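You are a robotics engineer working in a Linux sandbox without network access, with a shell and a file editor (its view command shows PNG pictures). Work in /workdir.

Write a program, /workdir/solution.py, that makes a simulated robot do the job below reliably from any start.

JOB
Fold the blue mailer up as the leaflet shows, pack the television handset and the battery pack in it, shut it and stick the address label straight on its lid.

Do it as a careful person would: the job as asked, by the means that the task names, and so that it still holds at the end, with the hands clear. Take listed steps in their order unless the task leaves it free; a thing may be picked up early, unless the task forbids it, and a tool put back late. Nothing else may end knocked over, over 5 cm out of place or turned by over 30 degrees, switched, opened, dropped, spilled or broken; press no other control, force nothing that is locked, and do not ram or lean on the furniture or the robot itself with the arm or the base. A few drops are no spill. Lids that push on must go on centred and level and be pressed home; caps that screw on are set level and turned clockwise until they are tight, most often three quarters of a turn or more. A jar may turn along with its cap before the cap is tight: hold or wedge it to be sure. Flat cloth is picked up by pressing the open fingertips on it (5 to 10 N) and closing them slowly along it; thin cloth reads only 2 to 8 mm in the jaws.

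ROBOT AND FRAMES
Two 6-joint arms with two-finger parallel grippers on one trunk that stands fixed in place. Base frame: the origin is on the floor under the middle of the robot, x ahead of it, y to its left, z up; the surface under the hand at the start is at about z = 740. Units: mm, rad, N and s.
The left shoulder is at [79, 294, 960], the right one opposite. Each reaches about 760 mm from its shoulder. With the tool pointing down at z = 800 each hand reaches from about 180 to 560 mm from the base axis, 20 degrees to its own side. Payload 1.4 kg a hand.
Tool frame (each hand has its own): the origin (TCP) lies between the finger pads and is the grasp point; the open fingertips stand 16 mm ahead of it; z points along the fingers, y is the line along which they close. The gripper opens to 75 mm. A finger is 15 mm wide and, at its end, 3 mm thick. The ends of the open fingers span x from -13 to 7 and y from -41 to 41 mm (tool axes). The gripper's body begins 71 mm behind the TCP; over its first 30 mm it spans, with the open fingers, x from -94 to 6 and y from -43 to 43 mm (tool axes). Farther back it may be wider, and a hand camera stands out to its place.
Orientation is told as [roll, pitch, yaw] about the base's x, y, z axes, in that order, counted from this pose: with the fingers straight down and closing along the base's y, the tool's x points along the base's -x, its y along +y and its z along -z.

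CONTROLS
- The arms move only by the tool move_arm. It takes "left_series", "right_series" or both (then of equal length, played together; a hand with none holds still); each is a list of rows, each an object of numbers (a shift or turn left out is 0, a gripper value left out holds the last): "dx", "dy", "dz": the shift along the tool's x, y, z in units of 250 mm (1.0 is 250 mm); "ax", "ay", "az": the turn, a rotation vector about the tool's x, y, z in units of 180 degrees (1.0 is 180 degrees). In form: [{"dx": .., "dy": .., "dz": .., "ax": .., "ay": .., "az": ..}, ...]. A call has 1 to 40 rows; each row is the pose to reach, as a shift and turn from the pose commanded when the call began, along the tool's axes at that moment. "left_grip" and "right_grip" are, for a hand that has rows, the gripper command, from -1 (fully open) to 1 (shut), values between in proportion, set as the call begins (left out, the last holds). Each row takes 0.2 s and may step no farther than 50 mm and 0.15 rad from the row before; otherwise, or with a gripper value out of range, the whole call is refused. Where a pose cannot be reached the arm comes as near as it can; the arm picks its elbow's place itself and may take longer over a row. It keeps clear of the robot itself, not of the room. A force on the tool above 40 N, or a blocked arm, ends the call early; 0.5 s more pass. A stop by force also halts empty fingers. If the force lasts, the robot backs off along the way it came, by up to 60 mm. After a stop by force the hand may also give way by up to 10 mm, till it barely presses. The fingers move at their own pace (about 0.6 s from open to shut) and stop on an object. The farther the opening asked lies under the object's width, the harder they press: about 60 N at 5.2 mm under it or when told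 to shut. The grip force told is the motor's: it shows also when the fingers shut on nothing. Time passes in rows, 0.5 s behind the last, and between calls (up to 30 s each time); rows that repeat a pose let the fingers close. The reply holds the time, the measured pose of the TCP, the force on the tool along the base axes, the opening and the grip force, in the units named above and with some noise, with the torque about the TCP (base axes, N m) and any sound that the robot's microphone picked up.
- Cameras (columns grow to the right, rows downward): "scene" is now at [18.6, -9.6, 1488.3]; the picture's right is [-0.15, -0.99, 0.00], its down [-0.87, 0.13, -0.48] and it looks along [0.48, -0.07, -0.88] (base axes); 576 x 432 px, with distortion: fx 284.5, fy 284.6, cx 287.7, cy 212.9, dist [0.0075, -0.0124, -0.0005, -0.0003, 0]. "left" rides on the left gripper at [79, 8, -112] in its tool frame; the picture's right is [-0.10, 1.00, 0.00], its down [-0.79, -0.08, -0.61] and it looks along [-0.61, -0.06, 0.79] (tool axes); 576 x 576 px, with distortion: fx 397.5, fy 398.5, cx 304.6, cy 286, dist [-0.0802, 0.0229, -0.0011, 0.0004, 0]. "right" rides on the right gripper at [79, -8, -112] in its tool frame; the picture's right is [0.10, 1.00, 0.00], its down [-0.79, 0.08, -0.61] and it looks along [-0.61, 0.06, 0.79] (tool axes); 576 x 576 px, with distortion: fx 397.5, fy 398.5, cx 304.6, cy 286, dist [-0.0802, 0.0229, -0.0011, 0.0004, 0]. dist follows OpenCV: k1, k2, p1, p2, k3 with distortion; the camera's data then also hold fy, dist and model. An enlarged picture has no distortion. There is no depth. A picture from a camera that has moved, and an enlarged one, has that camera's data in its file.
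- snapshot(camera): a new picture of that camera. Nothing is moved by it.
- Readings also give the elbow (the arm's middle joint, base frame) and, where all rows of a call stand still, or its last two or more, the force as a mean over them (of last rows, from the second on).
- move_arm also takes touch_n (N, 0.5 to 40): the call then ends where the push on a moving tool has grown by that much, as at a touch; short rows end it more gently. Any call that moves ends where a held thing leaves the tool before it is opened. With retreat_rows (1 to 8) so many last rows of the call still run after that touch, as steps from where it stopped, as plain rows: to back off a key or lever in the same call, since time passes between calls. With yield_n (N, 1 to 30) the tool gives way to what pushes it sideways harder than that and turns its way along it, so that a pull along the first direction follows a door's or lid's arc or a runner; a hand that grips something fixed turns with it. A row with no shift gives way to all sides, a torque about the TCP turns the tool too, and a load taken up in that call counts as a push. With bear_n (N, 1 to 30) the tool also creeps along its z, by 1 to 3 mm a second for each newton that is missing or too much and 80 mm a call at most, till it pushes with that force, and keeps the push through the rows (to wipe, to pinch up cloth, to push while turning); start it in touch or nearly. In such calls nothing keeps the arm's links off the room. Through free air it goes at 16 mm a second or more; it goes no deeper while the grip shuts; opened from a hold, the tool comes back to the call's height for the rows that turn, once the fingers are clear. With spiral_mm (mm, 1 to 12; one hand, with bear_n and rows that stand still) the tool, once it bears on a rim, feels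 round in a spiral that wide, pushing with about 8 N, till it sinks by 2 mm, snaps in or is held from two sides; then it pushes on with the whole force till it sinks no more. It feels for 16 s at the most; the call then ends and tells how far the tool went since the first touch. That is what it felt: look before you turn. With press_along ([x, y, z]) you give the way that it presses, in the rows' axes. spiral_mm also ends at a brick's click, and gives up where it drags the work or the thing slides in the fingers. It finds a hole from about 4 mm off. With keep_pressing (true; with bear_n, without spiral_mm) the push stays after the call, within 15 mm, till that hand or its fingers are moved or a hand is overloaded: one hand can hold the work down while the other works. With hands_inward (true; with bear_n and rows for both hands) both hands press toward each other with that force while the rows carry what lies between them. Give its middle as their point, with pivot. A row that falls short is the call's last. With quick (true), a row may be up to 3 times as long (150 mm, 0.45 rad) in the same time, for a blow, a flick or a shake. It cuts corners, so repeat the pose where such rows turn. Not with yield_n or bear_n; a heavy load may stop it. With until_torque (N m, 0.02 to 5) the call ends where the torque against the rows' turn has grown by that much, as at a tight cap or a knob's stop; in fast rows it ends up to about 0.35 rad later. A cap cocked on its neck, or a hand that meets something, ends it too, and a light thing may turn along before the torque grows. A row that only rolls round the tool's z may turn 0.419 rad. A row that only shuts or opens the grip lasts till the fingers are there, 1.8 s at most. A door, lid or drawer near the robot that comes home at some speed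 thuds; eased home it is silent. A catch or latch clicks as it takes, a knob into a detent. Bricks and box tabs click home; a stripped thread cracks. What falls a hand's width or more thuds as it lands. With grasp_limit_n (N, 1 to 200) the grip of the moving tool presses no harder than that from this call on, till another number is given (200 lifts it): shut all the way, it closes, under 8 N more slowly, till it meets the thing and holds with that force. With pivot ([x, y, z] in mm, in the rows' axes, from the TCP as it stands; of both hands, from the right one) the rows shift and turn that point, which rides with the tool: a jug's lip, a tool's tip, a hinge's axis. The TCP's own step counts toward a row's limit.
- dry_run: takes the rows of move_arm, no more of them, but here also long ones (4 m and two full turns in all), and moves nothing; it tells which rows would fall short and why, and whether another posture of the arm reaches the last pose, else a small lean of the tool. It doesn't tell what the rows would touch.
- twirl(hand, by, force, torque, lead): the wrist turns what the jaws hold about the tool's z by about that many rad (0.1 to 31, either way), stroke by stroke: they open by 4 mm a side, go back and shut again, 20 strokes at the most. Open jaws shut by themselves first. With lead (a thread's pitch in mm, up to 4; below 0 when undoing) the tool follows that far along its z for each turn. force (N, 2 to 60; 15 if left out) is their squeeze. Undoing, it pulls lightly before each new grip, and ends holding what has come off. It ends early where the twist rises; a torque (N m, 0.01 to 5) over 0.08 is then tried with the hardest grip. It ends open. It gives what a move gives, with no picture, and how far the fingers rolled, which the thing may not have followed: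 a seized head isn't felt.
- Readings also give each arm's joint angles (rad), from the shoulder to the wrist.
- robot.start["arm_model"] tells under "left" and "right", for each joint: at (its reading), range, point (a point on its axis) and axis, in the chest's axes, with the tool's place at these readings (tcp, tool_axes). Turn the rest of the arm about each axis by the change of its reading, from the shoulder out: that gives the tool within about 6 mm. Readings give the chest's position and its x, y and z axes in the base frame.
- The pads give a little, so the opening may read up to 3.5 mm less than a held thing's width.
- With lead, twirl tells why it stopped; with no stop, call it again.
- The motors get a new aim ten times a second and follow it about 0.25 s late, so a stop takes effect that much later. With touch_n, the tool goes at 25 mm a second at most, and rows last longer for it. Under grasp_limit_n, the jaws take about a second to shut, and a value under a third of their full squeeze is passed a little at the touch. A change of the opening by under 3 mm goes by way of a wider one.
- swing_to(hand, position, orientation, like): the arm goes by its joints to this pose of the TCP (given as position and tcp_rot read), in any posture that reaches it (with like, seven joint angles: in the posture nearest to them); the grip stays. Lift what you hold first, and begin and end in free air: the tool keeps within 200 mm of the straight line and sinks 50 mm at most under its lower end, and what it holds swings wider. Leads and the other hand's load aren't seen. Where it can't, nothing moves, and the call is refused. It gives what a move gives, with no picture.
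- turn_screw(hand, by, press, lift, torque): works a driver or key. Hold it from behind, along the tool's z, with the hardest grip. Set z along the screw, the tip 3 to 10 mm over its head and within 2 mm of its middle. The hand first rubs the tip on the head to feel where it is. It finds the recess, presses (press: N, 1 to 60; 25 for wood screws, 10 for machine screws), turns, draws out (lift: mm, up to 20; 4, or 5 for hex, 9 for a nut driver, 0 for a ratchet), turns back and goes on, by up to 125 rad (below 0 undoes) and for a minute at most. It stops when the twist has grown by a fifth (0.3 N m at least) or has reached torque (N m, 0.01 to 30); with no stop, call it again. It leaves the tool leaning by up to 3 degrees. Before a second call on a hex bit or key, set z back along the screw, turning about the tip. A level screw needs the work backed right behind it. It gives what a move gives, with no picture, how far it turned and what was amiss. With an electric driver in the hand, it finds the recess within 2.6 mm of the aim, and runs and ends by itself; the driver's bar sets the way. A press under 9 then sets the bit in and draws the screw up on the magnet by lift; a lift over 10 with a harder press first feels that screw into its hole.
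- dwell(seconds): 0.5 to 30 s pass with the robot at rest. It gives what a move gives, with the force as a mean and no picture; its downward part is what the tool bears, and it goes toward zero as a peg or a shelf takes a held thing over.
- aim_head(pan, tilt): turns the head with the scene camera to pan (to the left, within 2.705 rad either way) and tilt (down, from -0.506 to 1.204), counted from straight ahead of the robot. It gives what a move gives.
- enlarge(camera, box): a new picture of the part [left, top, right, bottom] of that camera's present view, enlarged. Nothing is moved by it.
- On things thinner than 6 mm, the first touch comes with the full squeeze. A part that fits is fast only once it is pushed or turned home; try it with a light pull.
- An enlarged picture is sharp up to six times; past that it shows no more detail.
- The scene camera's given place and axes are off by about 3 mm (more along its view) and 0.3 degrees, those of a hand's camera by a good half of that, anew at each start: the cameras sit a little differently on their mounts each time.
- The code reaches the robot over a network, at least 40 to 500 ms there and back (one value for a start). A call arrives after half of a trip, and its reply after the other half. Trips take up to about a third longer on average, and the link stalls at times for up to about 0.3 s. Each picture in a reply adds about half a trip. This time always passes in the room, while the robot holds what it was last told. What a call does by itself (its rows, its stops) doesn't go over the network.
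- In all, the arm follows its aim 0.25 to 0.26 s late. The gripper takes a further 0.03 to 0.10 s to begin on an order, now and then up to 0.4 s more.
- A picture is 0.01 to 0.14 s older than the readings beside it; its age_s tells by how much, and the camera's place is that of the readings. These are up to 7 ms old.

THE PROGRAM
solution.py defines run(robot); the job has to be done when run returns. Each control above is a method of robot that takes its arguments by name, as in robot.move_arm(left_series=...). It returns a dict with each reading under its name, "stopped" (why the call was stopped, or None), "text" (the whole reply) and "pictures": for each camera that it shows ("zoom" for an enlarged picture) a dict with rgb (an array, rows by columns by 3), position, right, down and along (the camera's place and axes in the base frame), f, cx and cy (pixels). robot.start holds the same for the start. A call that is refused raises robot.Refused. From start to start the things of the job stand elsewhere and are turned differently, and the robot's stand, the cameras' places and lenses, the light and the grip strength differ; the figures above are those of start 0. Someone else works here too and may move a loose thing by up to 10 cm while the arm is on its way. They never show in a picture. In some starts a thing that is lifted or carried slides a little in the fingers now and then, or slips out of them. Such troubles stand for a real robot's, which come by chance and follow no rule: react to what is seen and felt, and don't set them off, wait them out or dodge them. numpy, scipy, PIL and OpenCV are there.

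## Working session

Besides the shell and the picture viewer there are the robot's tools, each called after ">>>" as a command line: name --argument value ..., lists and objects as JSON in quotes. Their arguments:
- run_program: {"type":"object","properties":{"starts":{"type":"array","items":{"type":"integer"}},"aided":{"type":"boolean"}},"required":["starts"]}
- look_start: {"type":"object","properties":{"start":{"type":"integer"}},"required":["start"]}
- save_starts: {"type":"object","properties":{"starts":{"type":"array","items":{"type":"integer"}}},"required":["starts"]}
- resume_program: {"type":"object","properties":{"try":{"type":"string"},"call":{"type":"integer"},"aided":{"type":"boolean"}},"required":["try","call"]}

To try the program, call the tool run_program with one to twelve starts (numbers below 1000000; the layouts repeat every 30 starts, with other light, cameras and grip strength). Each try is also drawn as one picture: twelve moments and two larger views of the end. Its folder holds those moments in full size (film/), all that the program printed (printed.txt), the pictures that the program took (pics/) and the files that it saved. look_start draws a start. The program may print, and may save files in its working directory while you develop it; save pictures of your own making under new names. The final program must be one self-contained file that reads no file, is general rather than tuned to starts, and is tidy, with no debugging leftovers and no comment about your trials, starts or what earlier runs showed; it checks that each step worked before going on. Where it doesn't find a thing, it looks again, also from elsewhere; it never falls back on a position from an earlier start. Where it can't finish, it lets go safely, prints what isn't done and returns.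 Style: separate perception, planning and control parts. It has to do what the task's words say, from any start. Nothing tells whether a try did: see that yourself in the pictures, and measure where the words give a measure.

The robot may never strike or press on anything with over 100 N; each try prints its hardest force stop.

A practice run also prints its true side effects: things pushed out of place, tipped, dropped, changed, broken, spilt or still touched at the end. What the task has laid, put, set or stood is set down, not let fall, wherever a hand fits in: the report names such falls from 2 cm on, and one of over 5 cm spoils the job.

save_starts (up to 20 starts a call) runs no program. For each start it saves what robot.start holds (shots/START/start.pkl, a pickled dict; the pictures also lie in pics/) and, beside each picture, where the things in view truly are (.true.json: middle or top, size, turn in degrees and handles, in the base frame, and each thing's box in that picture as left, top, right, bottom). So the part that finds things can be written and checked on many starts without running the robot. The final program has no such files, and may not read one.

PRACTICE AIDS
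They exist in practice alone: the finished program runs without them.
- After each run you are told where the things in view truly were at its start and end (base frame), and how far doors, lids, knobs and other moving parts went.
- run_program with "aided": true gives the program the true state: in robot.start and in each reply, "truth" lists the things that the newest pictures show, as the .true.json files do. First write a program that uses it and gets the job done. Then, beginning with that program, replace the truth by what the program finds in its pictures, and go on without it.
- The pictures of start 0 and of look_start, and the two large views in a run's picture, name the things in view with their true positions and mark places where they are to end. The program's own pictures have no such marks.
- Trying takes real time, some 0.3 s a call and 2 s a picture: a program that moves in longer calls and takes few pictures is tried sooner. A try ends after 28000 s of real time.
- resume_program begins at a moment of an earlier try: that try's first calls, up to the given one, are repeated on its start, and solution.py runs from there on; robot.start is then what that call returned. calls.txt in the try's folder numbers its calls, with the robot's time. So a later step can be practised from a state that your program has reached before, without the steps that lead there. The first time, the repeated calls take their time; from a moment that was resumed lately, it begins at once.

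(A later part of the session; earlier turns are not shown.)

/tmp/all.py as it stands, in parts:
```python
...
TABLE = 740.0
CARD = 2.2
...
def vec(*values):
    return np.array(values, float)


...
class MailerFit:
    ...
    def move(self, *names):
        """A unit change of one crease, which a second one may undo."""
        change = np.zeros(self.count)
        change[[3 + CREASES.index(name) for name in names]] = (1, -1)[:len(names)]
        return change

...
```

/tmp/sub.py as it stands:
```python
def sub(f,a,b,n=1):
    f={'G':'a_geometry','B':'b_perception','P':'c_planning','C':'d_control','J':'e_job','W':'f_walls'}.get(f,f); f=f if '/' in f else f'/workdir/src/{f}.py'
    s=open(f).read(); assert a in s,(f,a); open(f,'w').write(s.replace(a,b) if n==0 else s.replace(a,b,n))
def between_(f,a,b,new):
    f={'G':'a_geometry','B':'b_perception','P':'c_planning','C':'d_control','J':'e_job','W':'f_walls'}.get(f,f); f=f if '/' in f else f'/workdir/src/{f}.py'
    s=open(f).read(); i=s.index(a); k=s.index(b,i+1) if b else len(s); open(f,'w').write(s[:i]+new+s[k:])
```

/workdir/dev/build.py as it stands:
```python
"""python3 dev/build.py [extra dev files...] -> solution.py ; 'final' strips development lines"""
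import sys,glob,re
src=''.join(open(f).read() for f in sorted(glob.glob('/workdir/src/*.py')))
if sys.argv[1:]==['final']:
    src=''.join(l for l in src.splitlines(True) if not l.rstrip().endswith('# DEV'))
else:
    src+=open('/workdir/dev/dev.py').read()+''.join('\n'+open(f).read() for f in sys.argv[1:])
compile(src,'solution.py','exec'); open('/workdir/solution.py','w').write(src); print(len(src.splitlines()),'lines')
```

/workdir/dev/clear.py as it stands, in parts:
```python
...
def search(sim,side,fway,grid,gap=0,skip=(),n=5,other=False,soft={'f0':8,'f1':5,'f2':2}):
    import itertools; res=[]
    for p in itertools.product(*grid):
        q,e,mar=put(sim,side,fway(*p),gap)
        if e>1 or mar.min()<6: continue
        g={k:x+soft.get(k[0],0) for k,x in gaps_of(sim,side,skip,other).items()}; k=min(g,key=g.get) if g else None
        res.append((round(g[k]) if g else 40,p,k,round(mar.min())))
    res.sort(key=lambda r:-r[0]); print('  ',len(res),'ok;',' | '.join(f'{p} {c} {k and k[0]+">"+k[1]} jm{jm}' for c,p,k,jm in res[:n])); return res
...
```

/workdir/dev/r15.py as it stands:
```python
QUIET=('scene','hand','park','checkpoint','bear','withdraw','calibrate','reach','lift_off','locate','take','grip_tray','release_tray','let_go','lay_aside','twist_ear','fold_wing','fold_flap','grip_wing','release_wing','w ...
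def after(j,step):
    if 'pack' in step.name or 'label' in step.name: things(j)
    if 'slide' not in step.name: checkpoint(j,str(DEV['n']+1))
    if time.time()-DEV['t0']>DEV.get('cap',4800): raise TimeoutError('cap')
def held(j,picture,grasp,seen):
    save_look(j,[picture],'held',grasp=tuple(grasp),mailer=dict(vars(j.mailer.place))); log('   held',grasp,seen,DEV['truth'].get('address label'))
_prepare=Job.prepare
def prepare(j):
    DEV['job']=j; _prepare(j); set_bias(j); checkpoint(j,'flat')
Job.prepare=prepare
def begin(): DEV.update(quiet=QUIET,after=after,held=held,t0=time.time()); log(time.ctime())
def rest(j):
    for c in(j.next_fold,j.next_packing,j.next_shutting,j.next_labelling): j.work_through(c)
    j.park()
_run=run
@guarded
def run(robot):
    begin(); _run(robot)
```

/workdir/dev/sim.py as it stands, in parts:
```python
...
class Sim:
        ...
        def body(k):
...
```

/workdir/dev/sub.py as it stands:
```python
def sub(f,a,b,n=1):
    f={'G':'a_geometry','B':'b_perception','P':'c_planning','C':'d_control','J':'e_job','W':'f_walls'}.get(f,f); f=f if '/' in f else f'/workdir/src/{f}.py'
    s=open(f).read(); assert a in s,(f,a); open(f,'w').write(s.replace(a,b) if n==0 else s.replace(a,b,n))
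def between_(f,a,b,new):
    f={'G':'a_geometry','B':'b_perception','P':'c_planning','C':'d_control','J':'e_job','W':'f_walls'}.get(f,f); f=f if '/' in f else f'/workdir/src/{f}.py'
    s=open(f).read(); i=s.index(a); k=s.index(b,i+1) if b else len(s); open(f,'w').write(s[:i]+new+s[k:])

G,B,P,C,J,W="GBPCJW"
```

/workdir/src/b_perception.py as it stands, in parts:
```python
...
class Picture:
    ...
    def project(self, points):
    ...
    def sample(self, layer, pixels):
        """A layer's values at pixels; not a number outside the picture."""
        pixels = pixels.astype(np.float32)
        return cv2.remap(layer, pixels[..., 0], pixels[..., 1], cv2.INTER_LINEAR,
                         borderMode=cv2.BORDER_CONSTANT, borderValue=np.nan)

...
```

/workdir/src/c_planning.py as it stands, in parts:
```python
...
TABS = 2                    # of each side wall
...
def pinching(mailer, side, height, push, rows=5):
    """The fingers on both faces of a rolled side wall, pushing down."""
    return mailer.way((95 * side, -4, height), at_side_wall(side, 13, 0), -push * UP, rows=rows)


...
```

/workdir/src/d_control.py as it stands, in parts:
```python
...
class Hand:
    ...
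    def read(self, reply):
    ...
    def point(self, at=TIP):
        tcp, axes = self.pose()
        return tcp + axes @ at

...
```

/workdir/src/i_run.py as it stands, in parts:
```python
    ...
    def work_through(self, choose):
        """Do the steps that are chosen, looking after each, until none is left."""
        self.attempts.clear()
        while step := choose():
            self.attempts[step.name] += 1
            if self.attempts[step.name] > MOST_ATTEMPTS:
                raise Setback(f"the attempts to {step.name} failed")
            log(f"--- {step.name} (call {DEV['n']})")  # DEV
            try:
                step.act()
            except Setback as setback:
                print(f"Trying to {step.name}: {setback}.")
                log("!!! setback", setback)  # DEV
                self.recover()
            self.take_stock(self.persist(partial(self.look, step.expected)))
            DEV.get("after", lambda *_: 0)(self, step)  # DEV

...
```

```bash
cd /workdir; cat src/f_walls.py; python3 /tmp/t1.py | tail -80
```

```text
    # ---- sliding the blank ----

    def slide(self, path, pressing):
        """Press both hands on the card, as a function of its place says, and take it along a path."""
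        tracks = {}
        for side in SIDES:
            ways = [pressing(place, side) for place in path]
            drags = [10 * TABLE_FRICTION * step / max(np.linalg.norm(step), 15)
                     for step in np.diff([way.point for way in ways], axis=0)]
            tracks[side] = [way.moved(force=drag - 10 * UP) for way, drag in zip(ways, [0] + drags)]
        self.reach({side: track[0].moved(UP * 14) for side, track in tracks.items()},
                   dict.fromkeys(SIDES, 0))
        self.bear({side: track[0] for side, track in tracks.items()}, 10)
        self.go({side: [replace(track[0], force=track[1].force)] + track[1:] for side, track in tracks.items()},
                step=15)
        for _ in range(4):
            lags = {side: (track[-1].point - self.hands[side].point(track[-1].at)) * (1, 1, 0)
                    for side, track in tracks.items()}
            span = unit(tracks[RIGHT][-1].point - tracks[LEFT][-1].point)
            stretch = (lags[RIGHT] - lags[LEFT]) @ span * span / 2
            lags = {side: lag - side * stretch for side, lag in lags.items()}
            if max(map(np.linalg.norm, lags.values())) < 5:
                break
            self.go({side: [self.hands[side].way.moved(lag, self.hands[side].way.force, 2)]
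                     for side, lag in lags.items()})
        self.lift_off(SIDES)
        self.mailer.place = path[-1]

    def square_up(self, goal):
        """Slide and turn the flat blank to the place where it is folded."""
        for _ in range(14):
            self.find_blank()
            place = self.mailer.place
            if place.distance(goal) < 12 and abs(wrap(place.yaw - goal.yaw)) < 4:
                return
            path = route(place, goal, self.edge, *hindrances(self.eyes.scene(), self.edge))
            beyond = [abs(p.yaw - place.yaw) > 52 for p in path] + [True]
            path = path[:beyond.index(True)]
            self.slide(path, partial(dragging, drag_points(path, self.edge), 14))
        raise Setback("the blank does not follow the hands")

    # ---- the back wall ----

    def open_wing(self):
        holder = self.mailer.way((-70, 170, CARD), tool(-V, 29, unit(V + U)))
        self.pry(RIGHT, ("wing", RIGHT), (138.5, 177), turn(V, -4) @ tool(-V, 6, V), holder, 54)
        self.go({RIGHT: [self.hands[RIGHT].way.moved(self.mailer.place.axes @ vec(34, 0, -15))]}, step=12)
        self.mailer.angles["wing", RIGHT] = rest_after(54)
        self.lift_off(SIDES)

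    def grip_wing(self, holder):
        """Hold the base down with the left hand and take the right wing in the other."""
        mailer, gap = self.mailer, 42
        wall, wing = mailer.angles["back"], mailer.angles["wing", RIGHT]
        grip = on_wing(mailer, wall, mailer.angles["lid"], 0, wing - 10)
        if wall < 15 and wing < 40:
            lower = TIP - vec(0, gap / 2 + 3, 0)
            ways = [replace(grip, point=mailer.place.world(point), at=lower)
                    for point in ((160, 155, 45), (156, 178, 12), (152, 178, 3), (118, 178, 3))]
        else:
            ways = [grip.moved(-back * grip.axes @ UP) for back in (48, 0)]
        self.reach({LEFT: holder.moved(UP * 14), RIGHT: ways[0]}, {RIGHT: gap, LEFT: 0})
        self.bear({LEFT: holder}, 15)
        self.go({RIGHT: ways[1:]}, step=10)
        self.go({RIGHT: [grip.moved(rows=5)]}, {RIGHT: 0})

    def release_wing(self, wall, lid):
        """Let the creases spring back to about the given angles, and draw the fingers off."""
        free = on_wing(self.mailer, wall, lid, 0)
        self.go({RIGHT: [free]}, step=15)
        self.go({}, {RIGHT: 30})
        self.go({RIGHT: [free.moved(-50 * free.axes @ UP)]})
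        self.lift_off(SIDES)

    def raise_lid(self):
        """Fold the back wall far enough for the lid to stay off the table."""
        mailer = self.mailer
        self.grip_wing(mailer.way((15, -22, CARD), tool(-U, 14, heading(30))))
        self.go({RIGHT: [on_wing(mailer, wall, min(80 - wall, 0))
                        for wall in between(mailer.angles["back"], 96)]}, step=15)
        self.body.wait(3)
        self.go({RIGHT: [on_wing(mailer, 75, 0, 0.5)]}, step=15)
        self.release_wing(49, -2)

    def fold_back_wall(self):
        """Take the wall over by the lid's wing; the lid stays upright and so bends back."""
        mailer = self.mailer
        rest, lid = mailer.angles["back"], mailer.angles["lid"]
        self.grip_wing(mailer.way((15, -32, CARD), tool(-U, 22, heading(50))))
        self.go({LEFT: [self.hands[LEFT].way.moved(force=mailer.place.axes @ V * 3 - UP * 16)],
                 RIGHT: [on_wing(mailer, wall, np.interp(wall, (80, WALL_STOP), (lid, -62)))
                        for wall in between(rest, WALL_STOP + 7)]}, step=15)
        self.crease(RIGHT)
        self.go({RIGHT: [on_wing(mailer, 112, -48, 0.4)]}, step=15)
        self.release_wing(86, -33)

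    def shift_to(self, goal):
        """Slide the blank, whose side walls still lie flat, a short way."""
        points = {side: vec(128 * side, -12, CARD) for side in SIDES}
        self.slide([self.mailer.place, goal], partial(dragging, points, 14))

    # ---- the front wall and the ears ----

    def prop_front_wall(self):
        """Tip the blank up by its lid and let its front edge down on the left fingers."""
        mailer = self.mailer
        prop = mailer.way((FRONT_EDGE[0] + 9, FRONT_EDGE[1] + 10, 2), at_front_wall(0))
        self.reach({RIGHT: tipping(mailer, -10), LEFT: prop.moved(mailer.place.axes @ vec(0, -26, 12))},
                   dict.fromkeys(SIDES, 0))
        self.go({RIGHT: [tipping(mailer, angle) for angle in between(-10, 25, 4)]})
        DEV.get("hook", lambda *_: 0)("tipped")  # DEV
        self.go({LEFT: [prop.moved(UP * 5, rows=5), prop.moved(force=-3 * UP, rows=4)]})
        self.go({RIGHT: [tipping(mailer, angle) for angle in between(25, -8, 5)]})
        DEV.get("hook", lambda *_: 0)("let down")  # DEV
        mailer.place = replace(mailer.place, x=mailer.place.x + 4)

    def fold_front_wall(self):
        mailer, ahead = self.mailer, self.mailer.place.axes @ V
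        first = max(mailer.angles["front"], 16)
        flat = mailer.angles["front"] < 12
        if flat:
            self.prop_front_wall()
        else:
            self.reach({LEFT: behind_front_wall(mailer, first, 0).moved(-14 * ahead)}, {LEFT: 0})
        holder = mailer.way((10, 8, CARD), tool(heading(-14), 27, -U), -18 * UP)
        self.reach({RIGHT: holder.moved(UP * 30)}, {RIGHT: 0})
        left = self.hands[LEFT].way
        self.go({RIGHT: [holder.moved(UP * 14), holder.moved(UP * 4, -UP * 2, 5), replace(holder, rows=8)],
                 LEFT: [left, left, left.moved(force=flat * (4 * ahead - 3 * UP))]})
        DEV.get("hook", lambda *_: 0)("propped")  # DEV
        ways = [behind_front_wall(mailer, angle) for angle in (first, *between(first, WALL_STOP, 6))]
        ways[0].rows = 6
        self.go({LEFT: ways, RIGHT: [resisting(holder, way) for way in ways]}, step=15)
        DEV.get("hook", lambda *_: 0)("over")  # DEV
        self.crease(LEFT)
        self.go({LEFT: [behind_front_wall(mailer, *way) for way in ((112, 0.4), (80, 0), (60, 0))]},
                step=15)
        self.lift_off(SIDES, 70)

    def hold_for_ears(self, side):
        """Hold the far side wall down, and make the other hand ready for the ears of its side."""
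        mailer = self.mailer
        holder = mailer.way((-140 * side, -12, CARD), tool(-side * U - 0.4 * V, 22, side * U))
        self.reach({-side: holder.moved(UP * 14), side: watching(mailer.place, side)}, dict.fromkeys(SIDES, 0))
        self.bear({-side: holder}, 14)

    def nudge_back_ear(self, side):
        """Push a back ear out from under the wing."""
        mailer = self.mailer
        rest, outward = mailer.angles["back ear", side], mailer.place.axes @ U * side
        start = behind_ear(mailer, side, rest, 0, 13)
        self.hold_for_ears(side)
        self.reach({side: start.moved(40 * outward)})
        self.go({side: [start] + [behind_ear(mailer, side, a) for a in between(rest, 92)]}, step=12)
        self.go({side: [self.hands[side].way.moved(force=self.hands[side].way.force, rows=4),
                        behind_ear(mailer, side, 60, 0), behind_ear(mailer, side, 40, 0).moved(35 * outward)]})
        self.lift_off(SIDES, 70)

    def fold_ears(self, side, walls):
        self.hold_for_ears(side)
        for wall in walls:
            self.twist_ear(side, wall)
        self.lift_off([-side], 70)

    def twist_ear(self, side, wall):
        """Take an ear in the fingers and turn it far enough for it to rest square to its wall."""
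        mailer, rest = self.mailer, self.mailer.angles[wall + " ear", side]
        first = max(rest, 14)
        grip = on_ear(mailer, wall, side, first)
        astride = replace(grip, point=on_ear(mailer, wall, side, rest).point)
        self.reach({side: astride.moved(-48 * astride.axes @ UP)}, {side: 34})
        self.go({side: [astride]}, step=15)
        self.go({side: [grip.moved(rows=5)]}, {side: 0}, grasp_limit_n=25)
        self.go({side: [on_ear(mailer, wall, side, angle) for angle in between(first, 150)]})
        self.body.wait(10)
        self.go({side: [on_ear(mailer, wall, side, angle) for angle in between(150, 90)]})
        self.go({}, {side: 18}, grasp_limit_n=200)
        self.lift_off([side], 55)

    # ---- the side walls ----

    def raise_side_wall(self, side):
        """Pry a side wall up, push it upright and crease its top."""
        mailer, holder = self.mailer, holding(self.mailer, -side)
        inner, edge, upright = ("inner", side), vec(side * 224.5, 0), at_side_wall(side, 4, -4)
        u, _, w = np.abs(folded(mailer.angles, inner, (*edge, 0)))
        if w < 13:
            self.pry(side, inner, edge, upright, holder, 54)
        else:
            first = rolling(mailer, side, WEDGE)[0].moved()
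            if u > 185:
                first = mailer.way((side * (u + 12), 0, np.clip(w - 12, 4, 50)), upright)
            self.reach({side: first, -side: holder.moved(UP * 14)}, dict.fromkeys(SIDES, 0))
            self.bear({-side: holder})
        self.push_side_wall(side, rolling(mailer, side, WEDGE), holder)
        if u > 185 and self.hands[side].push() @ mailer.place.axes @ U * side > -0.8:
            raise Setback("a side wall slipped off the finger")
        self.push_side_wall(side, rolling(mailer, side, LIFT), holder)
        self.iron_ridge(side, holder)

    def push_side_wall(self, side, ways, holder, gap=0):
        DEV["chunk"] = DEV.get("roll chunk", 40)  # DEV
        self.body.insist({side: ways, -side: [resisting(holder, way) for way in ways]}, {side: gap}, step=10)

    def iron_ridge(self, side, holder):
        """Press the narrow strip at the top of a raised side wall flat."""
        mailer = self.mailer
        for ways in (((3.5, 4),), ((4.5, 12), (5.5, 21, 6)), ((5.5, 21, 8, 60), (5.5, 21, 12, 60))):
            self.push_side_wall(side, [ironing(mailer, side, *way) for way in ways], holder)
        eased = ironing(mailer, side, 2, 2, 5)
        self.go({side: [eased, eased.moved(mailer.place.axes @ vec(75 * side, 0, 22))], -side: [holder]}, step=20)
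        self.lift_off([-side], 80)

    def press_side_wall(self, side):
        """Press on the ridge of a side wall whose tabs stand in their slots, till they click."""
        mailer, holder = self.mailer, holding(self.mailer, -side)
        self.reach({side: ironing(mailer, side, 0, 0, 1, 76).moved(14 * UP), -side: holder.moved(UP * 14)},
                   dict.fromkeys(SIDES, 0))
        self.bear({-side: holder})
        for ways in (((0, 0), (0.5, 4, 4)), ((1, 14, 6),), ((2, 22, 8),)):
            if self.body.clicks < TABS:
                self.push_side_wall(side, [ironing(mailer, side, *way, lean=76) for way in ways], holder)
        self.lift_off(SIDES, 40)

    def lock_side_wall(self, side):
        """Tuck a creased side wall's inner panel in and stroke it down till its tabs click."""
        mailer, holder = self.mailer, holding(self.mailer, -side)
        first = rolling(mailer, side, STRADDLE)[0].moved(mailer.place.axes @ vec(16 * side, 0, 14))
        self.reach({side: first, -side: holder.moved(UP * 14)}, {side: STRADDLE[0], -side: 0})
        self.bear({-side: holder})
        for stroke in (STRADDLE, *TUCK):
            self.push_side_wall(side, rolling(mailer, side, stroke), holder, stroke[0])
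        self.lock_tabs(side)
        self.lift_off([side], 100)
        self.lift_off([-side], 80)

    def lock_tabs(self, side):
        """Pinch the wall together, then stroke it downward till both of its tabs have clicked."""
        mailer, move = self.mailer, self.body.insist
        for grip, push in PINCHES:
            move({side: [pinching(mailer, side, 28, 0, 3)]}, {side: 11.5})
            move({side: [pinching(mailer, side, 27, min(push, 4), 6)]}, {side: 0}, grasp_limit_n=grip)
            rolled = self.hands[side].gap > 2.5 * CARD
            if rolled and push > 0 and self.body.clicks < TABS:
                move({side: [pinching(mailer, side, height, push) for height in (22, 16, 12)]})
                move({side: [pinching(mailer, side, 14, 0, 3)]})
            move({}, {side: 17}, grasp_limit_n=200)
            move({side: [pinching(mailer, side, 28, 0, 2)]})
            if self.body.clicks >= TABS or not rolled:
                break
084_start6/ press r P13t80CC => 89
084_start6/ lock l 16N w20 t70 s178 | 20N w20 t80 C C s180 => 90
084_start8/ lock r 15N w26 t71 s168 | 14N w14 t81 C C s179 => 90
084_start8/ l 24N w16 t80 C C s179 ;; 085_start30 r 17N w18 t80 C C s180 ;; 085_start30 lock l 17N w24 t71 s175 | 21N w23 t80 C C s180 => 90
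085_start31 lock r 14N w22 t69 s171 | 18N w22 t70 s170 | 24N w21 t68 s171 => 52
085_start31 lock r 14N w20 t67 s173 | 19N w22 t68 s168 | 24N w21 t68 s170 => 52
085_start31 lock r 13N w19 t67 s171 | 17N w19 t68 s170 | 24N w19 t68 s169 => 52
085_start31 lock r 13N w20 t67 s172 | 17N w19 t68 s170 | 23N w18 t68 s169 => 52
085_start31 lock r 13N w19 t65 s172 | 18N w20 t67 s172 | 23N w19 t67 s172 => 52
085_start33 lock r 16N w27 t72 s174 | 18N w23 t78 s180 | 25N w22 t80 C C s179 => 90
085_start33 l 15N w20 t80 C C s179 ;; 085_start34 lock r 17N w29 t77 s167 | 19N w24 t69 s169 | 25N w22 t69 s167 => 52
085_start34 lock r 12N w17 t73 s179 | 18N w21 t80 | CC s179 => 93
085_start34 lock l 19N w26 t70 s178 | 19N w20 t80 C C s180 => 90
085_start35 lock r 16N w27 t72 s169 | 19N w23 t70 s171 | 24N w22 t69 s170 => 53
085_start35 lock r 13N w20 t70 s178 | 18N w21 t76 s180 | 23N w18 t75 s179 => 90
085_start35 press r P13t80CC => 90
085_start35 lock l 18N w26 t73 s170 | 27N w21 t70 s179 => 53
085_start35 lock l 22N w22 t70 s178 | 27N w19 t70 s178 => 52
085_start35 l 20N w21 t80 C C s179 ;; 085_start37 lock r 15N w25 t74 s169 | 18N w20 t80 C C s179 => 90
085_start37 l 12N w15 t82 C C s179 ;; 085_start39 lock r 17N w30 t74 s165 | 19N w23 t80 C C s180 => 90
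085_start39 lock l 17N w25 t71 s170 | 20N w23 t70 s178 | 26N w21 t70 s179 => 90
085_start39 press l P14t69 => 52
085_start39 l 14N w18 t80 C C s180 ;; 085_start40 lock r 12N w19 t78 s179 | 17N w19 t80 C C s179 => 89
085_start40 l 10N w13 t81 C C s179 ;; 085_start41 lock r 15N w24 t70 s167 | 16N w16 t75 s179 | 23N w17 t75 s179 => 90
085_start41 press r P12t80CC => 89
085_start41 l 13N w11 t81 C C s179 ;; 085_start43 lock r 12N w16 t76 s180 | 14N w14 t80 C C s179 => 88
085_start43 lock l 18N w24 t70 s178 | 20N w20 t80 C C s180 => 90
085_start44 lock r 16N w27 t75 s166 | 20N w25 t70 s170 | 25N w23 t69 s171 => 52
085_start44 lock r 13N w19 t71 s179 | 18N w20 t75 s179 | 22N w17 t79 s179 => 88
085_start44 press r P13t80CC => 88
085_start44 lock l 17N w24 t71 s169 | 20N w23 t69 s172 | 25N w20 t70 s178 => 50
085_start44 lock l 15N w20 t77 s179 | 19N w20 t80 C C s180 => 90
085_start47 lock r 16N w28 t70 s166 | 21N w30 t69 s166 | 25N w24 t70 s166 => 51
085_start47 lock r 14N w21 t72 s180 | 18N w21 t75 s179 | 24N w19 t80 C C s179 => 89
085_start47 l CC ;; 086_start31 r 13N w7 t82 C C s179 ;; 086_start31 l 14N w9 t81 C C s179 ;; 086_start32 lock r 19N w20 t72 s172 | 23N w22 t80 | CC s179 => 89
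086_start32 lock l 24N w24 t71 s179 | 12N w1 t84 C C s179 => 91
086_start36 lock r 21N w26 t74 s168 | 22N w20 t72 s171 | 18N w3 t80 C C s180 => 89
086_start36 lock l 19N w17 t72 s171 | 20N w13 t71 s178 | 30N w22 t71 | 10N w29 t71 | 10N w30 t73 | 33N w22 t75 | 10N w29 t76 | 11N w30 t76 => 88
086_start36 press l P12t81CC => 90
086_start38 lock r 18N w19 t72 s171 | 20N w13 t80 C C s179 => 90
086_start38 lock l 26N w26 t68 | 10N w30 t68 s170 | 28N w24 t70 | 10N w29 t70 s170 | 31N w23 t69 | 10N w28 t69 s171 | 34N w24 t70 | 10N w29 t70 s170 => 51
086_start38 l 12N w7 t83 C C s180 ;; 086_start39 lock r 22N w26 t73 s179 | 14N w1 t83 C C s179 => 90
086_start39 l 12N w5 t84 C C s179 ;; 086_start42 lock r 20N w22 t72 s171 | 25N w26 t68 s174 | 27N w23 t70 s168 | 30N w22 t72 s179 => 52
086_start42 lock r 22N w24 t69 s170 | 25N w26 t71 s179 | 28N w23 t71 s178 | 30N w22 t70 s169 => 52
086_start42 lock r 22N w27 t70 s168 | 14N w2 t81 C C s179 => 90
086_start42 l 13N w7 t82 C C s179 ;; 086_start44 r 15N w10 t80 C C s179 ;; 086_start44 l 13N w7 t82 C C s180 ;; 086_start45 r 14N w9 t81 C C s179 ;; 086_start45 l 13N w7 t83 C C s179 ;; 086_start46 lock r 22N w25 t71 s178 | 25N w25 t71 s179 | 18N w1 t78 s179 | 29N w20 t79 s179 => 90
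086_start46 press r P14t80CC => 90
086_start46 l 11N w4 t82 C C s179 ;; 086_start48 r 17N w14 t80 C C s179 ;; 086_start48 l 17N w14 t81 C C s180 ;; 086_start49 lock r 22N w26 t67 s168 | 25N w25 t70 s168 | 27N w22 t70 s168 | 31N w24 t70 s167 => 51
086_start49 lock r 11N w1 t76 s180 | 14N w1 t81 C C s180 => 90
086_start49 lock l 26N w26 t69 | 10N w29 t69 | 10N w30 t69 s168 | 11N w0 t82 C C s180 => 90
088_start19 r 12N w1 t80 C C s179 ;; 088_start19 l 9N w1 t82 C C s179 ;; 088_start35 lock r 12N w3 t76 s179 | 20N w14 t78 s179 | 20N w8 t80 C C s179 => 98
088_start35 l 11N w5 t84 C C s179 ;; 088_start45 lock r 19N w20 t73 s173 | 13N w-1 t74 s179 | 21N w11 t80 C C s179 => 90
088_start45 lock l 25N w26 t71 s179 | 13N w2 t83 C C s179 => 90
088_start46 lock r 22N w25 t73 s179 | 26N w27 t76 s179 | 27N w22 t77 s179 | 29N w19 t79 s179 => 90
088_start46 press r P13t80CC => 91
088_start46 l 24N w24 t80 C C s179 ;; 088_start60 r 14N w10 t81 C C s180 ;; 088_start60 lock l 10N w2 t74 s179 | 28N w25 t76 | 11N w30 t76 s179 | 31N w24 t77 | 11N w30 t78 s179 | 33N w23 t80 C C | 10N w30 t80 s179 => 90
088_start67 lock r 18N w18 t73 s173 | 15N w1 t77 => 90
088_start67 press r P12t80CC => 90
088_start67 lock l 24N w25 t70 s178 | 13N w3 t82 C C s179 => 91
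088_start68 lock r 20N w22 t76 s180 | 23N w22 t80 C C s179 => 90
088_start68 l 18N w14 t80 C C s180 ;; 088_start70 lock r 22N w25 t70 s169 | 25N w24 t69 s170 | 22N w13 t80 C C s179 => 90
088_start70 l 14N w8 t82 C C s179 ;; 088_start71 r 17N w15 t80 C C s179 ;; 088_start71 lock l 25N w25 t72 s169 | 13N w3 t84 C C s179 => 90
088_start73 r 12N w4 t81 C C s179 ;; 088_start73 l 13N w9 t83 C C s179 ;; 088_start77 lock r 13N w6 t75 s179 | 23N w21 t80 C C s179 => 89
088_start77 l 15N w10 t81 C C s179 ;; 088_start93 lock r 22N w28 t72 s179 | 14N w1 t82 C C s180 => 88
088_start93 lock l 24N w25 t70 | 9N w29 t69 s178 | 14N w5 t82 C C s179 => 90
092_start50 lock r 20N w24 t74 s165 | 23N w22 t69 s168 | 26N w23 t70 s179 | 28N w19 t69 s168 => 50
092_start50 lock r 20N w21 t70 s178 | 18N w10 t80 C C s179 => 90
092_start50 l 13N w8 t83 C C s180 ;; 092_start53 lock r 11N w-1 t70 s172 | 22N w18 t73 s180 | 26N w20 t74 s179 | 29N w20 t75 s179 => 89
092_start53 press r P12t80 | P20t81CC => 89
092_start53 l 9N w1 t81 C C s179 ;; 092_start54 lock r 11N w0 t78 s179 | 17N w8 t80 C C s179 => 90
092_start54 l 11N w5 t82 C C s180 ;; 092_start58 lock r 13N w5 t72 s178 | 24N w21 t69 s169 | 28N w22 t68 s167 | 30N w22 t69 s166 => 51
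092_start58 lock r 12N w4 t72 s179 | 24N w24 t69 s170 | 16N w-1 t75 s179 | 22N w4 t80 C C s179 => 88
092_start58 l 9N w1 t82 C C s180 ;; 092_start80 lock r 11N w0 t77 s179 | 20N w13 t80 C C s180 => 90
092_start80 l 10N w2 t82 C C s179 ;; 092_start81 lock r 17N w15 t71 s173 | 22N w20 t69 s169 | 21N w9 t73 s178 | 28N w16 t72 s169 => 51
092_start81 lock r 19N w19 t67 s170 | 15N w4 t72 s179 | 22N w11 t74 s179 | 27N w15 t73 s170 => 51
092_start81 lock r 16N w12 t69 s175 | 20N w15 t71 s172 | 21N w10 t73 s179 | 28N w17 t72 s169 => 50
092_start81 lock r 20N w21 t66 s169 | 21N w16 t69 s169 | 21N w11 t72 s172 | 26N w14 t67 s170 => 50
092_start81 lock r 19N w19 t65 s172 | 21N w17 t68 s172 | 21N w10 t70 s174 | 26N w15 t68 s170 => 50
092_start83 lock r 22N w25 t71 s178 | 14N w1 t80 | CC s179 => 90
092_start83 lock l 10N w1 t79 s179 | 26N w24 t80 C C s179 => 90
```

```bash
cd /workdir; cat /tmp/t1.py; sed -n '/^def pinching/,/^def /p' src/c_planning.py; grep -n "PINCHES\|MOST_ATTEMPTS" src/*.py; sed -n '/^class Place/,/^class /p' src/a_geometry.py | head -50; sed -n '1,45p' src/b_perception.py; sed -n '/    def point/,/    def /p' src/d_control.py; head -30 src/a_geometry.py
```

```text
import re,glob
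for f in sorted(glob.glob('/workdir/runs/08[3-8]_*/log.txt')+glob.glob('/workdir/runs/092*/log.txt')):
    txt=open(f).read(); A={}
    for m in re.finditer(r'--- (lock|press) the (right|left) wall.*?\n(.*?)\n(## [^\n]*)',txt,re.S):
        S=m[2][0].upper(); s=m[2][0]; o=[]; w=None; big=False
        body=m[3].replace('\n      >',' >')
        for l in body.split('\n'):
            if l.startswith('   NEAR'): continue
            for k,v in re.findall(r'\b([RL][ti])=(-?\d+)',l): A[k]=int(v)
            p=re.search(r'\|'+s+r'\[\s*(-?\d+)\s+(-?\d+)\s+(-?\d+)\] P\[\s*(\S+)\s+(\S+)\s+(\S+?)\s*\] g(\d+)',l)
            n=l.count('click')
            if m[1]=='press':
                if n or p and float(p[6])<-8: o.append(f"P{p and round(-float(p[6]))}t{A.get(S+'t')}"+'C'*n)
                continue
            if 'lock_tabs' not in l: continue
            if p and float(p[6])<-9: o.append(f"{-float(p[6]):.0f}N w{p[3]} t{A.get(S+'t')}"+' C'*n); big=True
            elif n: o.append('C'*n)
            elif p and int(p[7])>15 and big: o[-1]+=f" s{A.get(S+'t',0)+A.get(S+'i',0)}"; big=False
        ok=re.search(S+r'o=(\d+)',m[4])
        if len(o)>1 or m[1]=='press' or 'C' not in ''.join(o): print(f[14:25],m[1],s,' | '.join(o),'=>',ok and ok[1])
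        else: print(f[14:25],s,o[0],end=' ;; ')
def pinching(mailer, side, height, push, rows=5):
    """The fingers on both faces of a rolled side wall, pushing down."""
    return mailer.way((95 * side, -4, height), at_side_wall(side, 13, 0), -push * UP, rows=rows)


# How a thing is packed: its widths across the axes that may be gripped, the fingers' pitch, the
# camera's heading in the mailer's frame, the v at which it is lowered and laid down, and its roll.
PACKING = {HANDSET: ({0: HANDSET.width}, 0, 180, 10, 30, 15),
           BATTERY: ({90: BATTERY.length}, 12, 270, -17, -30, 0)}
FLAP_ROOM = 11.0            # how far the battery pack is then slid back, to leave room for the tuck flap
WIDTHS = {HANDSET: {0: HANDSET.width}, BATTERY: {0: BATTERY.width, 90: BATTERY.length}}
PITCHES = (0, 14, -14, 28, -26, 40, 47)
LOOKS = (115, 42)           # the heights from which the hand looks on its way down to a thing
RAKE = 90.0                 # how far the fingers draw in a thing that no grasp reaches
Grasp = namedtuple("Grasp", "camera pitch width beyond", defaults=[0.0])


def grasps(across, pitches, place):
src/c_planning.py:227:PINCHES = ((20, -2), (11, 16), (13, 19), (16, 22), (20, 25))    # of a rolled wall: the squeeze and the push down
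src/e_job.py:7:MOST_ATTEMPTS = 5
src/f_walls.py:241:        for grip, push in PINCHES:
src/i_run.py:143:            if self.attempts[step.name] > MOST_ATTEMPTS:
src/i_run.py:174:        for attempts_left in reversed(range(MOST_ATTEMPTS)):
class Place:
    """Where a thing lies on the table."""
    x: float
    y: float
    yaw: float

    @property
    def axes(self):
        return turn(UP, self.yaw)

    @property
    def origin(self):
        return vec(self.x, self.y, TABLE)

    def world(self, points):
        return np.asarray(points, float) @ self.axes.T + self.origin

    def local(self, points):
        return (points - self.origin) @ self.axes

    def distance(self, other):
        return np.hypot(self.x - other.x, self.y - other.y)


Panel = namedtuple("Panel", "parent hinge axis outline")


def _panels():
    """The blank's panels, parents first, with their outlines as it lies flat."""
    panels = {}

    def add(name, parent, hinge, axis, outline):
        flat = np.array([(u, v, CARD / 2) for u, v in outline], float)
        if np.cross(flat, np.roll(flat, -1, 0))[:, 2].sum() < 0:
            flat = flat[::-1]
        panels[name] = Panel(parent, vec(*hinge, CARD / 2), axis, flat)

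    def across(half):
        return half + [(-u, v) for u, v in half[::-1]]

    def along(side, half):
        return [(side * u, v) for u, v in half + [(u, -v) for u, v in half[::-1]]]

    add("base", None, (0, 0), U, across([(98.3, -54), (98.3, 54)]))
    add("front", "base", (0, -54), -U, across([(95, -54), (95, -114.5), (10.3, -114.5)]))
    add("back", "base", (0, 54), U, across([(95, 54), (95, 115.2)]))
    add("lid", "back", (0, 115.2), U, across([(87, 115.2), (87, 220)]))
    corner = [(62 + 20 * cos(a), 253.3 + 20 * sin(a)) for a in (0, 30, 60, 90)]
    add("flap", "lid", (0, 220), U, across([(82, 220)] + corner))
    ear = [(95, 56.8), (141.5, 56.8), (144.2, 59.5), (144.2, 97), (119.5, 110.5), (95, 112.3)]


# ======================================================================================
# Perception: pictures, the flat blank and the calibration of the hands against it
# ======================================================================================

CARD_TINT = 0.75            # log(blue / red) of the card, over that of the table


class Picture:
    """A picture with its camera's lens and place, and its colours measured against the table's."""

    def __init__(self, data):
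        self.rgb = cv2.GaussianBlur(data["rgb"].astype(np.float32), (0, 0), 0.7)
        self.position = vec(*data["position"])
        self.axes = Rotation.from_matrix(
            np.column_stack([data["right"], data["down"], data["along"]])).as_matrix()
        self.focal = vec(data["f"], data.get("fy", data["f"]))
        self.centre = vec(data["cx"], data["cy"])
        self.distortion = data.get("dist", np.zeros(5))
        self.size = vec(*self.rgb.shape[1::-1])
        self.reading = None
        self.hands = []             # the TCP, axes and opening of each
        red, green, blue = np.log(self.rgb + 6).transpose(2, 0, 1)
        layers = np.dstack([blue - red, 2 * green - red - blue, self.rgb.sum(2)])
        table = self._table_colour(layers)
        self.blue = (layers[..., 0] - table[0]) / CARD_TINT
        self.green = layers[..., 1] - table[1]
        self.light = layers[..., 2] / table[2]

    def _table_colour(self, layers):
        """The colour that the greener of the plain pixels on the table top have."""
        x, y = np.mgrid[270:640:4.0, -560:460:4.0]
        seen = self.sample(layers, self.project(np.stack([x, y, x * 0 + TABLE], -1))).reshape(-1, 3)
        plain = seen[(np.abs(seen[:, 0]) < 0.3) & (seen[:, 2] > 150) & (seen[:, 1] > 0.05)]
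        if len(plain) < 30:
            return vec(0, 0.14, np.percentile(layers[..., 2], 80))
        return np.median(plain[plain[:, 1] >= np.percentile(plain[:, 1], 25)], 0)

    def moved(self, change):
        """The same picture with its camera shifted and turned (mm, rad)."""
        other = copy(self)
        other.position = self.position + change[:3]
        other.axes = rotation(change[3:]) @ self.axes
        return other
    def point(self, at=TIP):
        tcp, axes = self.pose()
        return tcp + axes @ at

    @property
    def way(self):
"""Fold the blue mailer, pack the handset and the battery pack, shut it and label it.

Lengths are in mm, forces in N and angles in degrees unless a name says otherwise.
The mailer's frame has u along its long side (to the right when the lid points away
from the robot), v toward the lid and w up from the table.
"""
import re
from collections import Counter, namedtuple
from contextlib import suppress
from copy import copy
from dataclasses import dataclass, field, replace
from functools import partial

import cv2
import numpy as np
from scipy import ndimage, sparse
from scipy.optimize import least_squares
from scipy.sparse.csgraph import dijkstra
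from scipy.spatial.transform import Rotation


class Setback(Exception):
    """A step did not work; it may be tried again."""


class Slip(Setback):
    """What the fingers held has left them."""


# ======================================================================================
```

```bash
cd /workdir; cat > /tmp/e1.py <<'EOF'
exec(open('/workdir/dev/sub.py').read())
sub(B,'''        x, y = np.mgrid[270:640:4.0, -560:460:4.0]
        seen = self.sample(layers, self.project(np.stack([x, y, x * 0 + TABLE], -1))).reshape(-1, 3)
        plain = seen[(np.abs(seen[:, 0]) < 0.3) & (seen[:, 2] > 150) & (seen[:, 1] > 0.05)]
        if len(plain) < 30:
            return vec(0, 0.14, np.percentile(layers[..., 2], 80))
        return np.median(plain[plain[:, 1] >= np.percentile(plain[:, 1], 25)], 0)
''','''        for far in (640, 860):
            x, y = np.mgrid[270:far:4.0, -560:460:4.0]
            seen = self.sample(layers, self.project(np.stack([x, y, x * 0 + TABLE], -1))).reshape(-1, 3)
            plain = seen[(np.abs(seen[:, 0]) < 0.3) & (seen[:, 2] > 150) & (seen[:, 1] > 0.05)]
            if len(plain) >= 30:
                return np.median(plain[plain[:, 1] >= np.percentile(plain[:, 1], 25)], 0)
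        return np.float32([0, 0.14, np.percentile(layers[..., 2], 80)])
''')
sub(W,'''        """Pinch the wall together, then stroke it downward till both of its tabs have clicked."""
''','''        """Pinch the wall together, then stroke it downward till both of its tabs have clicked.

        A firm stroke that runs down the wall leaves the tabs in their slots, to be pressed home.
        """
''')
sub(W,'''            rolled = self.hands[side].gap > 2.5 * CARD
            if rolled and push > 0 and self.body.clicks < TABS:
                move({side: [pinching(mailer, side, height, push) for height in (22, 16, 12)]})
''','''            rolled, seated = self.hands[side].gap > 2.5 * CARD, False
            if rolled and push > 0 and self.body.clicks < TABS:
                move({side: [pinching(mailer, side, height, push) for height in (22, 16, 12)]})
                seated = grip >= FIRM_PINCH and self.hands[side].point()[2] < TABLE + 13
''')
sub(W,"            if self.body.clicks >= TABS or not rolled:\n","            if self.body.clicks >= TABS or seated or not rolled:\n")
sub(P,"the squeeze and the push down\n","the squeeze and the push down\nFIRM_PINCH = 16\n")
sub(J,"MOST_ATTEMPTS = 5","MOST_ATTEMPTS = 6")
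sub(G,'''    """What the fingers held has left them."""
''','''    """What the fingers held has left them."""


TROUBLES = (Setback, ValueError, cv2.error)     # the last two where a picture yields no fit
''')
I='/workdir/src/i_run.py'
sub(I,"            except Setback as setback:\n","            except TROUBLES as setback:\n",2)
sub(I,"    except Setback as setback:\n        print(f\"Giving","    except TROUBLES as setback:\n        print(f\"Giving")
EOF
python3 /tmp/e1.py; grep -n "TROUBLES\|seated" src/*.py; grep -n '|{\|P{\|P\[' dev/aided.py src/d_control.py | head; sed -n '/    def sample/,/    def /p' src/b_perception.py
```

```text
src/a_geometry.py:30:TROUBLES = (Setback, ValueError, cv2.error)     # the last two where a picture yields no fit
src/f_walls.py:247:            rolled, seated = self.hands[side].gap > 2.5 * CARD, False
src/f_walls.py:250:                seated = grip >= FIRM_PINCH and self.hands[side].point()[2] < TABLE + 13
src/f_walls.py:254:            if self.body.clicks >= TABS or seated or not rolled:
src/i_run.py:148:            except TROUBLES as setback:
src/i_run.py:177:            except TROUBLES as setback:
src/i_run.py:215:    except TROUBLES as setback:
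dev/aided.py:28:        off=k in T and abs(a-P[k])>6
dev/aided.py:29:        if off or abs(a-dict(zip(CREASES,pack_angles(m.angles)))[k])>3 or k in expected: o+=f' {SHORT[k]}={a:.0f}'+(f'!{P[k]:.0f}' if off else '')+(f"(t{A['top',k[1]]:.0f})" if k[0]=='inner' and k in T and a>20 else '')
    def sample(self, layer, pixels):
        """A layer's values at pixels; not a number outside the picture."""
        pixels = pixels.astype(np.float32)
        return cv2.remap(layer, pixels[..., 0], pixels[..., 1], cv2.INTER_LINEAR,
                         borderMode=cv2.BORDER_CONSTANT, borderValue=np.nan)

    def hand_mask(self):
```

```bash
cd /workdir; grep -n "P" dev/aided.py | head -20; grep -n "log(" src/d_control.py; grep -n "^TIP" src/*.py; sed -n '/    def way/,/^$/p' src/c_planning.py src/a_geometry.py; grep -n -A12 "lock the right wall" runs/092_start81/log.txt | head -5; grep "lock_tabs" runs/092_start81/log.txt | head -30 | cut -c1-200
```

```text
5:    T,E=Place(*b[:3]),Place(*b[3:]); return Place(*E.world(T.local(t.origin))[:2],t.yaw+E.yaw-T.yaw)
7:    P=[dict(png=cv2.imencode('.png',p.raw['rgb'])[1],data={k:v for k,v in p.raw.items() if k!='rgb'},position=p.position,axes=p.axes) for p in pictures]
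8:    pickle.dump(dict(pictures=P,truth=deepcopy(DEV['truth']),n=DEV['n'],bias=None,frames=getattr(j,'frames',None),hands={s:(h.pose(),h.gap) for s,h in j.hands.items()},**more),open(f"{kind}_{DEV['n']:04d}.pkl",'wb'))
9:_init=Picture.__init__
11:Picture.__init__=_pinit
26:    A=true_angles(); P=dict(zip(CREASES,pack_angles(A)))
28:        off=k in T and abs(a-P[k])>6
29:        if off or abs(a-dict(zip(CREASES,pack_angles(m.angles)))[k])>3 or k in expected: o+=f' {SHORT[k]}={a:.0f}'+(f'!{P[k]:.0f}' if off else '')+(f"(t{A['top',k[1]]:.0f})" if k[0]=='inner' and k in T and a>20 else '')
src/c_planning.py:7:TIP = vec(1, 0, 16)         # the end of the shut fingers in the tool's frame
    def way(self, point, axes, force=(0, 0, 0), at=TIP, rows=1):
        """A way given in the mailer's frame."""
        frame = self.place.axes
        return Way(self.place.world(point), frame @ axes, frame @ vec(*force), vec(*at), rows)

109:--- lock the right wall (call 290)
110-[293] insist<push_side_wall t=762 |r[76  2 64] P[-2.   0.2 -0.5] g62 Rfe=90 Rbe=90 Rw=28 Ro=90 Rt=44 Ri=27
111-[294] insist<push_side_wall t=764 |r[74  2 54] P[-1.7 -0.3 -1.4] g56 Rfe=92 Rbe=91 Ro=91 Rt=56 Ri=34
112-[295] insist<push_side_wall t=766 |r[75  2 46] P[-0.7 -0.3 -1.8] g50 B=81 Rfe=91 Ro=90 Rt=63 Ri=47
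113-[296] insist<push_side_wall t=767 |r[77  2 39] P[-0.2  0.1 -2.5] g45 Rbe=92 Rt=72 Ri=51
[299] insist<lock_tabs t=773 |r[95  3 26] P[ 0.1 -1.2  1.3] g12 Rfe=90 Rbe=90 Ro=90 Rt=69 Ri=107
[300] insist<lock_tabs t=776 |r[96  2 26] P[-0.1 -1.3  2.9] g9 Rt=68 Ri=112
[301] insist<lock_tabs t=777 |r[94  2 28] P[ 0.2 -1.1  2.5] g17 Rfe=89 Rbe=89 Ro=89 Rt=67 Ri=104
[302] insist<lock_tabs t=778 Ri=102
[303] insist<lock_tabs t=781 |r[95  2 28] P[ 0.1 -1.   0.7] g11 Rfe=90 Rbe=90 Ro=90 Rt=68 Ri=108
[304] insist<lock_tabs t=783 |r[96  1 26] P[-0.  -0.9 -3.3] g9 Rt=69 Ri=111
[305] insist<lock_tabs t=787 |r[97  0 15] P[ -0.5  -0.1 -17.2] g9 Rt=71 Ri=109
[306] insist<lock_tabs t=789 |r[96  2 19] P[-0.5 -0.5 -1.7] g9 Rt=72 Ri=108
[307] insist<lock_tabs t=790 |r[95  2 19] P[-0.3 -0.4 -1.7] g17 Rfe=89 Rbe=89 Rt=68 Ri=105
[308] insist<lock_tabs t=792 |r[93  2 26] P[ 0.2 -0.6  0.7] g17 Ro=89 Rt=66 Ri=103
[309] insist<lock_tabs t=794 |r[95  2 27] P[-0.2 -0.5  0.1] g12 Rfe=90 Rbe=90 Ro=90 Rt=68 Ri=108
[310] insist<lock_tabs t=796 |r[96  1 26] P[-0.3 -0.3 -4. ] g9 Ri=112
[311] insist<lock_tabs t=800 |r[97 -2 20] P[ -0.8   0.6 -22.5] g9 box(412,80,-90,t0) Rt=69 Ri=111
[312] insist<lock_tabs t=802 |r[96  1 25] P[-1.1  0.5 -5. ] g9 box(412,80,-89,t0)
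[313] insist<lock_tabs t=804 |r[93  2 25] P[-0.5  0.4 -4.3] g17 Rfe=89 Rbe=89 Ro=89 Rt=66 Ri=103
[314] insist<lock_tabs t=805 |r[93  2 28] P[ 0.3 -0.6  0.3] g17
[315] insist<lock_tabs t=808 |r[95  2 30] P[-0.3 -0.5 -0.7] g12 box(412,80,-90,t0) Rfe=90 Rbe=90 Ro=90 Rt=67 Ri=108
[316] insist<lock_tabs t=810 |r[96  2 28] P[-0.5 -0.4 -4.6] g9 Rt=68 Ri=112
[317] insist<lock_tabs t=814 |r[97 -1  9] P[  0.   -0.7 -20.6] g9 Rt=73 Ri=107
[318] insist<lock_tabs t=816 |r[97  2 14] P[-0.3 -0.9  0.2] g9 Rt=74 Ri=106
[319] insist<lock_tabs t=818 |r[99 -2 14] P[-0.5 -0.4 -0.2] g17 Rt=72
[320] insist<lock_tabs t=820 |r[98 -2 27] P[-0.4 -0.5  0.4] g17 Ri=107
[321] insist<lock_tabs t=821 |r[96 -1 28] P[-0.2 -0.4 -0. ] g12 Rt=71 Ri=108
[322] insist<lock_tabs t=824 |r[97 -2 27] P[-0.3 -0.2 -4.1] g9 Rt=72
[323] insist<lock_tabs t=828 |r[99 -7 16] P[ -0.6   0.5 -27.5] g9
[324] insist<lock_tabs t=830 |r[97 -1 26] P[-1.2  0.8 -5.5] g9 box(412,80,-89,t0)
[325] insist<lock_tabs t=831 |r[94  0 26] P[-0.8  0.6 -5.1] g17 Rfe=89 Rbe=89 Ro=89 Rt=66 Ri=103
[326] insist<lock_tabs t=833 |r[94  1 29] P[-0.1 -0.2 -0.6] g17 Rt=65
[342] insist<lock_tabs t=870 |r[96 -1 22] P[ 0.4 -1.   2.8] g11 Rfe=90 Rbe=90 Ro=90 Rt=66 Ri=111
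[343] insist<lock_tabs t=872 |r[96 -1 23] P[ 0.3 -1.   4.3] g8 Ri=114
```

```bash
cd /workdir; grep -n "g{\|local(" dev/r15.py dev/aided.py dev/*.py 2>/dev/null | grep -i "gap" | head -5 | cut -c1-300; python3 - <<'EOF'
import re,glob
out=[]
for f in sorted(glob.glob('/workdir/runs/088_*/log.txt')+glob.glob('/workdir/runs/092*/log.txt')):
    L=[l for l in open(f).read().replace('\n      >',' >').split('\n') if 'lock_tabs' in l]
    for a,b in zip(L,L[1:]):
        r=r'\|[rl]\[\s*(-?\d+)\s+(-?\d+)\s+(-?\d+)\] P\[\s*(\S+)\s+(\S+)\s+(\S+?)\s*\] g(\d+)'
        p,q=re.search(r,a),re.search(r,b)
        if p and q and float(p[6])<-9: out.append((int(p[3]),int(q[3])))
print(sorted(out))
EOF
```

```text
dev/ctl.py:90:            o+=f' | {n[0]} {p if M is None else Q@(p-M.c)} e{Q@(p-h.way.p)} r{np.degrees(Q@logR(h.pose()[1]@h.way.R.T))} F{Q@h.force} g{h.gap:.0f}'
dev/dev.py:39:                o += f" |{h.name[0]}{P.local(h.point()).round().astype(int)} P{(h.push() @ P.axes).round(1)} g{h.gap:.0f}"+(f" plan{P.local(h.way.point+h.way.axes@(TIP-h.way.at)).round().astype(int)}{(h.way.force@P.axes).round().astype(int)}" if DEV.get('plan') else ''); h.logged = h.r
dev/lib.py:59:            o+=f' | {h[0]} {p} e{p-c} r{np.degrees(logR(R@Rc.T))} F{np.array(s.last[h+"_wrist_force"])} g{s.last[h+"_finger_gap"]}'
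[(-1, 1), (-1, 3), (-1, 4), (0, 2), (0, 5), (1, 3), (1, 3), (1, 4), (1, 4), (1, 4), (1, 5), (1, 25), (2, 3), (2, 4), (2, 7), (3, 5), (3, 6), (3, 6), (4, 6), (4, 7), (4, 9), (4, 9), (4, 28), (5, 6), (5, 7), (5, 8), (5, 8), (5, 27), (5, 27), (5, 28), (5, 28), (5, 29), (6, 8), (8, 9), (8, 10), (8, 11), (8, 13), (9, 11), (9, 14), (10, 11), (10, 12), (10, 15), (10, 15), (10, 15), (11, 13), (11, 16), (11, 16), (12, 16), (13, 17), (13, 17), (14, 15), (14, 18), (14, 24), (15, 19), (15, 19), (15, 20), (15, 23), (15, 26), (16, 21), (16, 26), (17, 22), (17, 28), (18, 21), (18, 22), (19, 23), (19, 23), (19, 27), (19, 29), (20, 21), (20, 25), (20, 28), (20, 29), (21, 25), (21, 25), (21, 26), (21, 26), (22, 26), (22, 27), (22, 29), (22, 29), (22, 29), (22, 31), (23, 29), (23, 30), (24, 26), (24, 28), (24, 28), (24, 29), (24, 30), (24, 30), (25, 27), (25, 27), (25, 27), (25, 28), (25, 28), (25, 28), (25, 30), (26, 28), (27, 30), (28, 31), (29, 30), (30, 22), (30, 22), (30, 23)]
```

```bash
cd /workdir; python3 dev/build.py dev/aided.py dev/r15.py; timeout 100 python3 /tmp/s2.py 312 | tail -3; python3 dev/build.py final; python3 /tmp/lint.py; grep -c DEV solution.py; wc solution.py; python3 -c "import solution"; cp solution.py bak/final_093.py
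```

```text
2840 lines
    [ -0. -18.   7.] [ 0.  0. -1.]
    [ -0. -18.   7.] [0. 0. 0.]
    [ -0. -36.  90.] [0. 0. 0.]
2626 lines
unused ['run']
attrs only stored set()
undefined set()
long [] False 2627
0
  2626  15590 130013 solution.py
```

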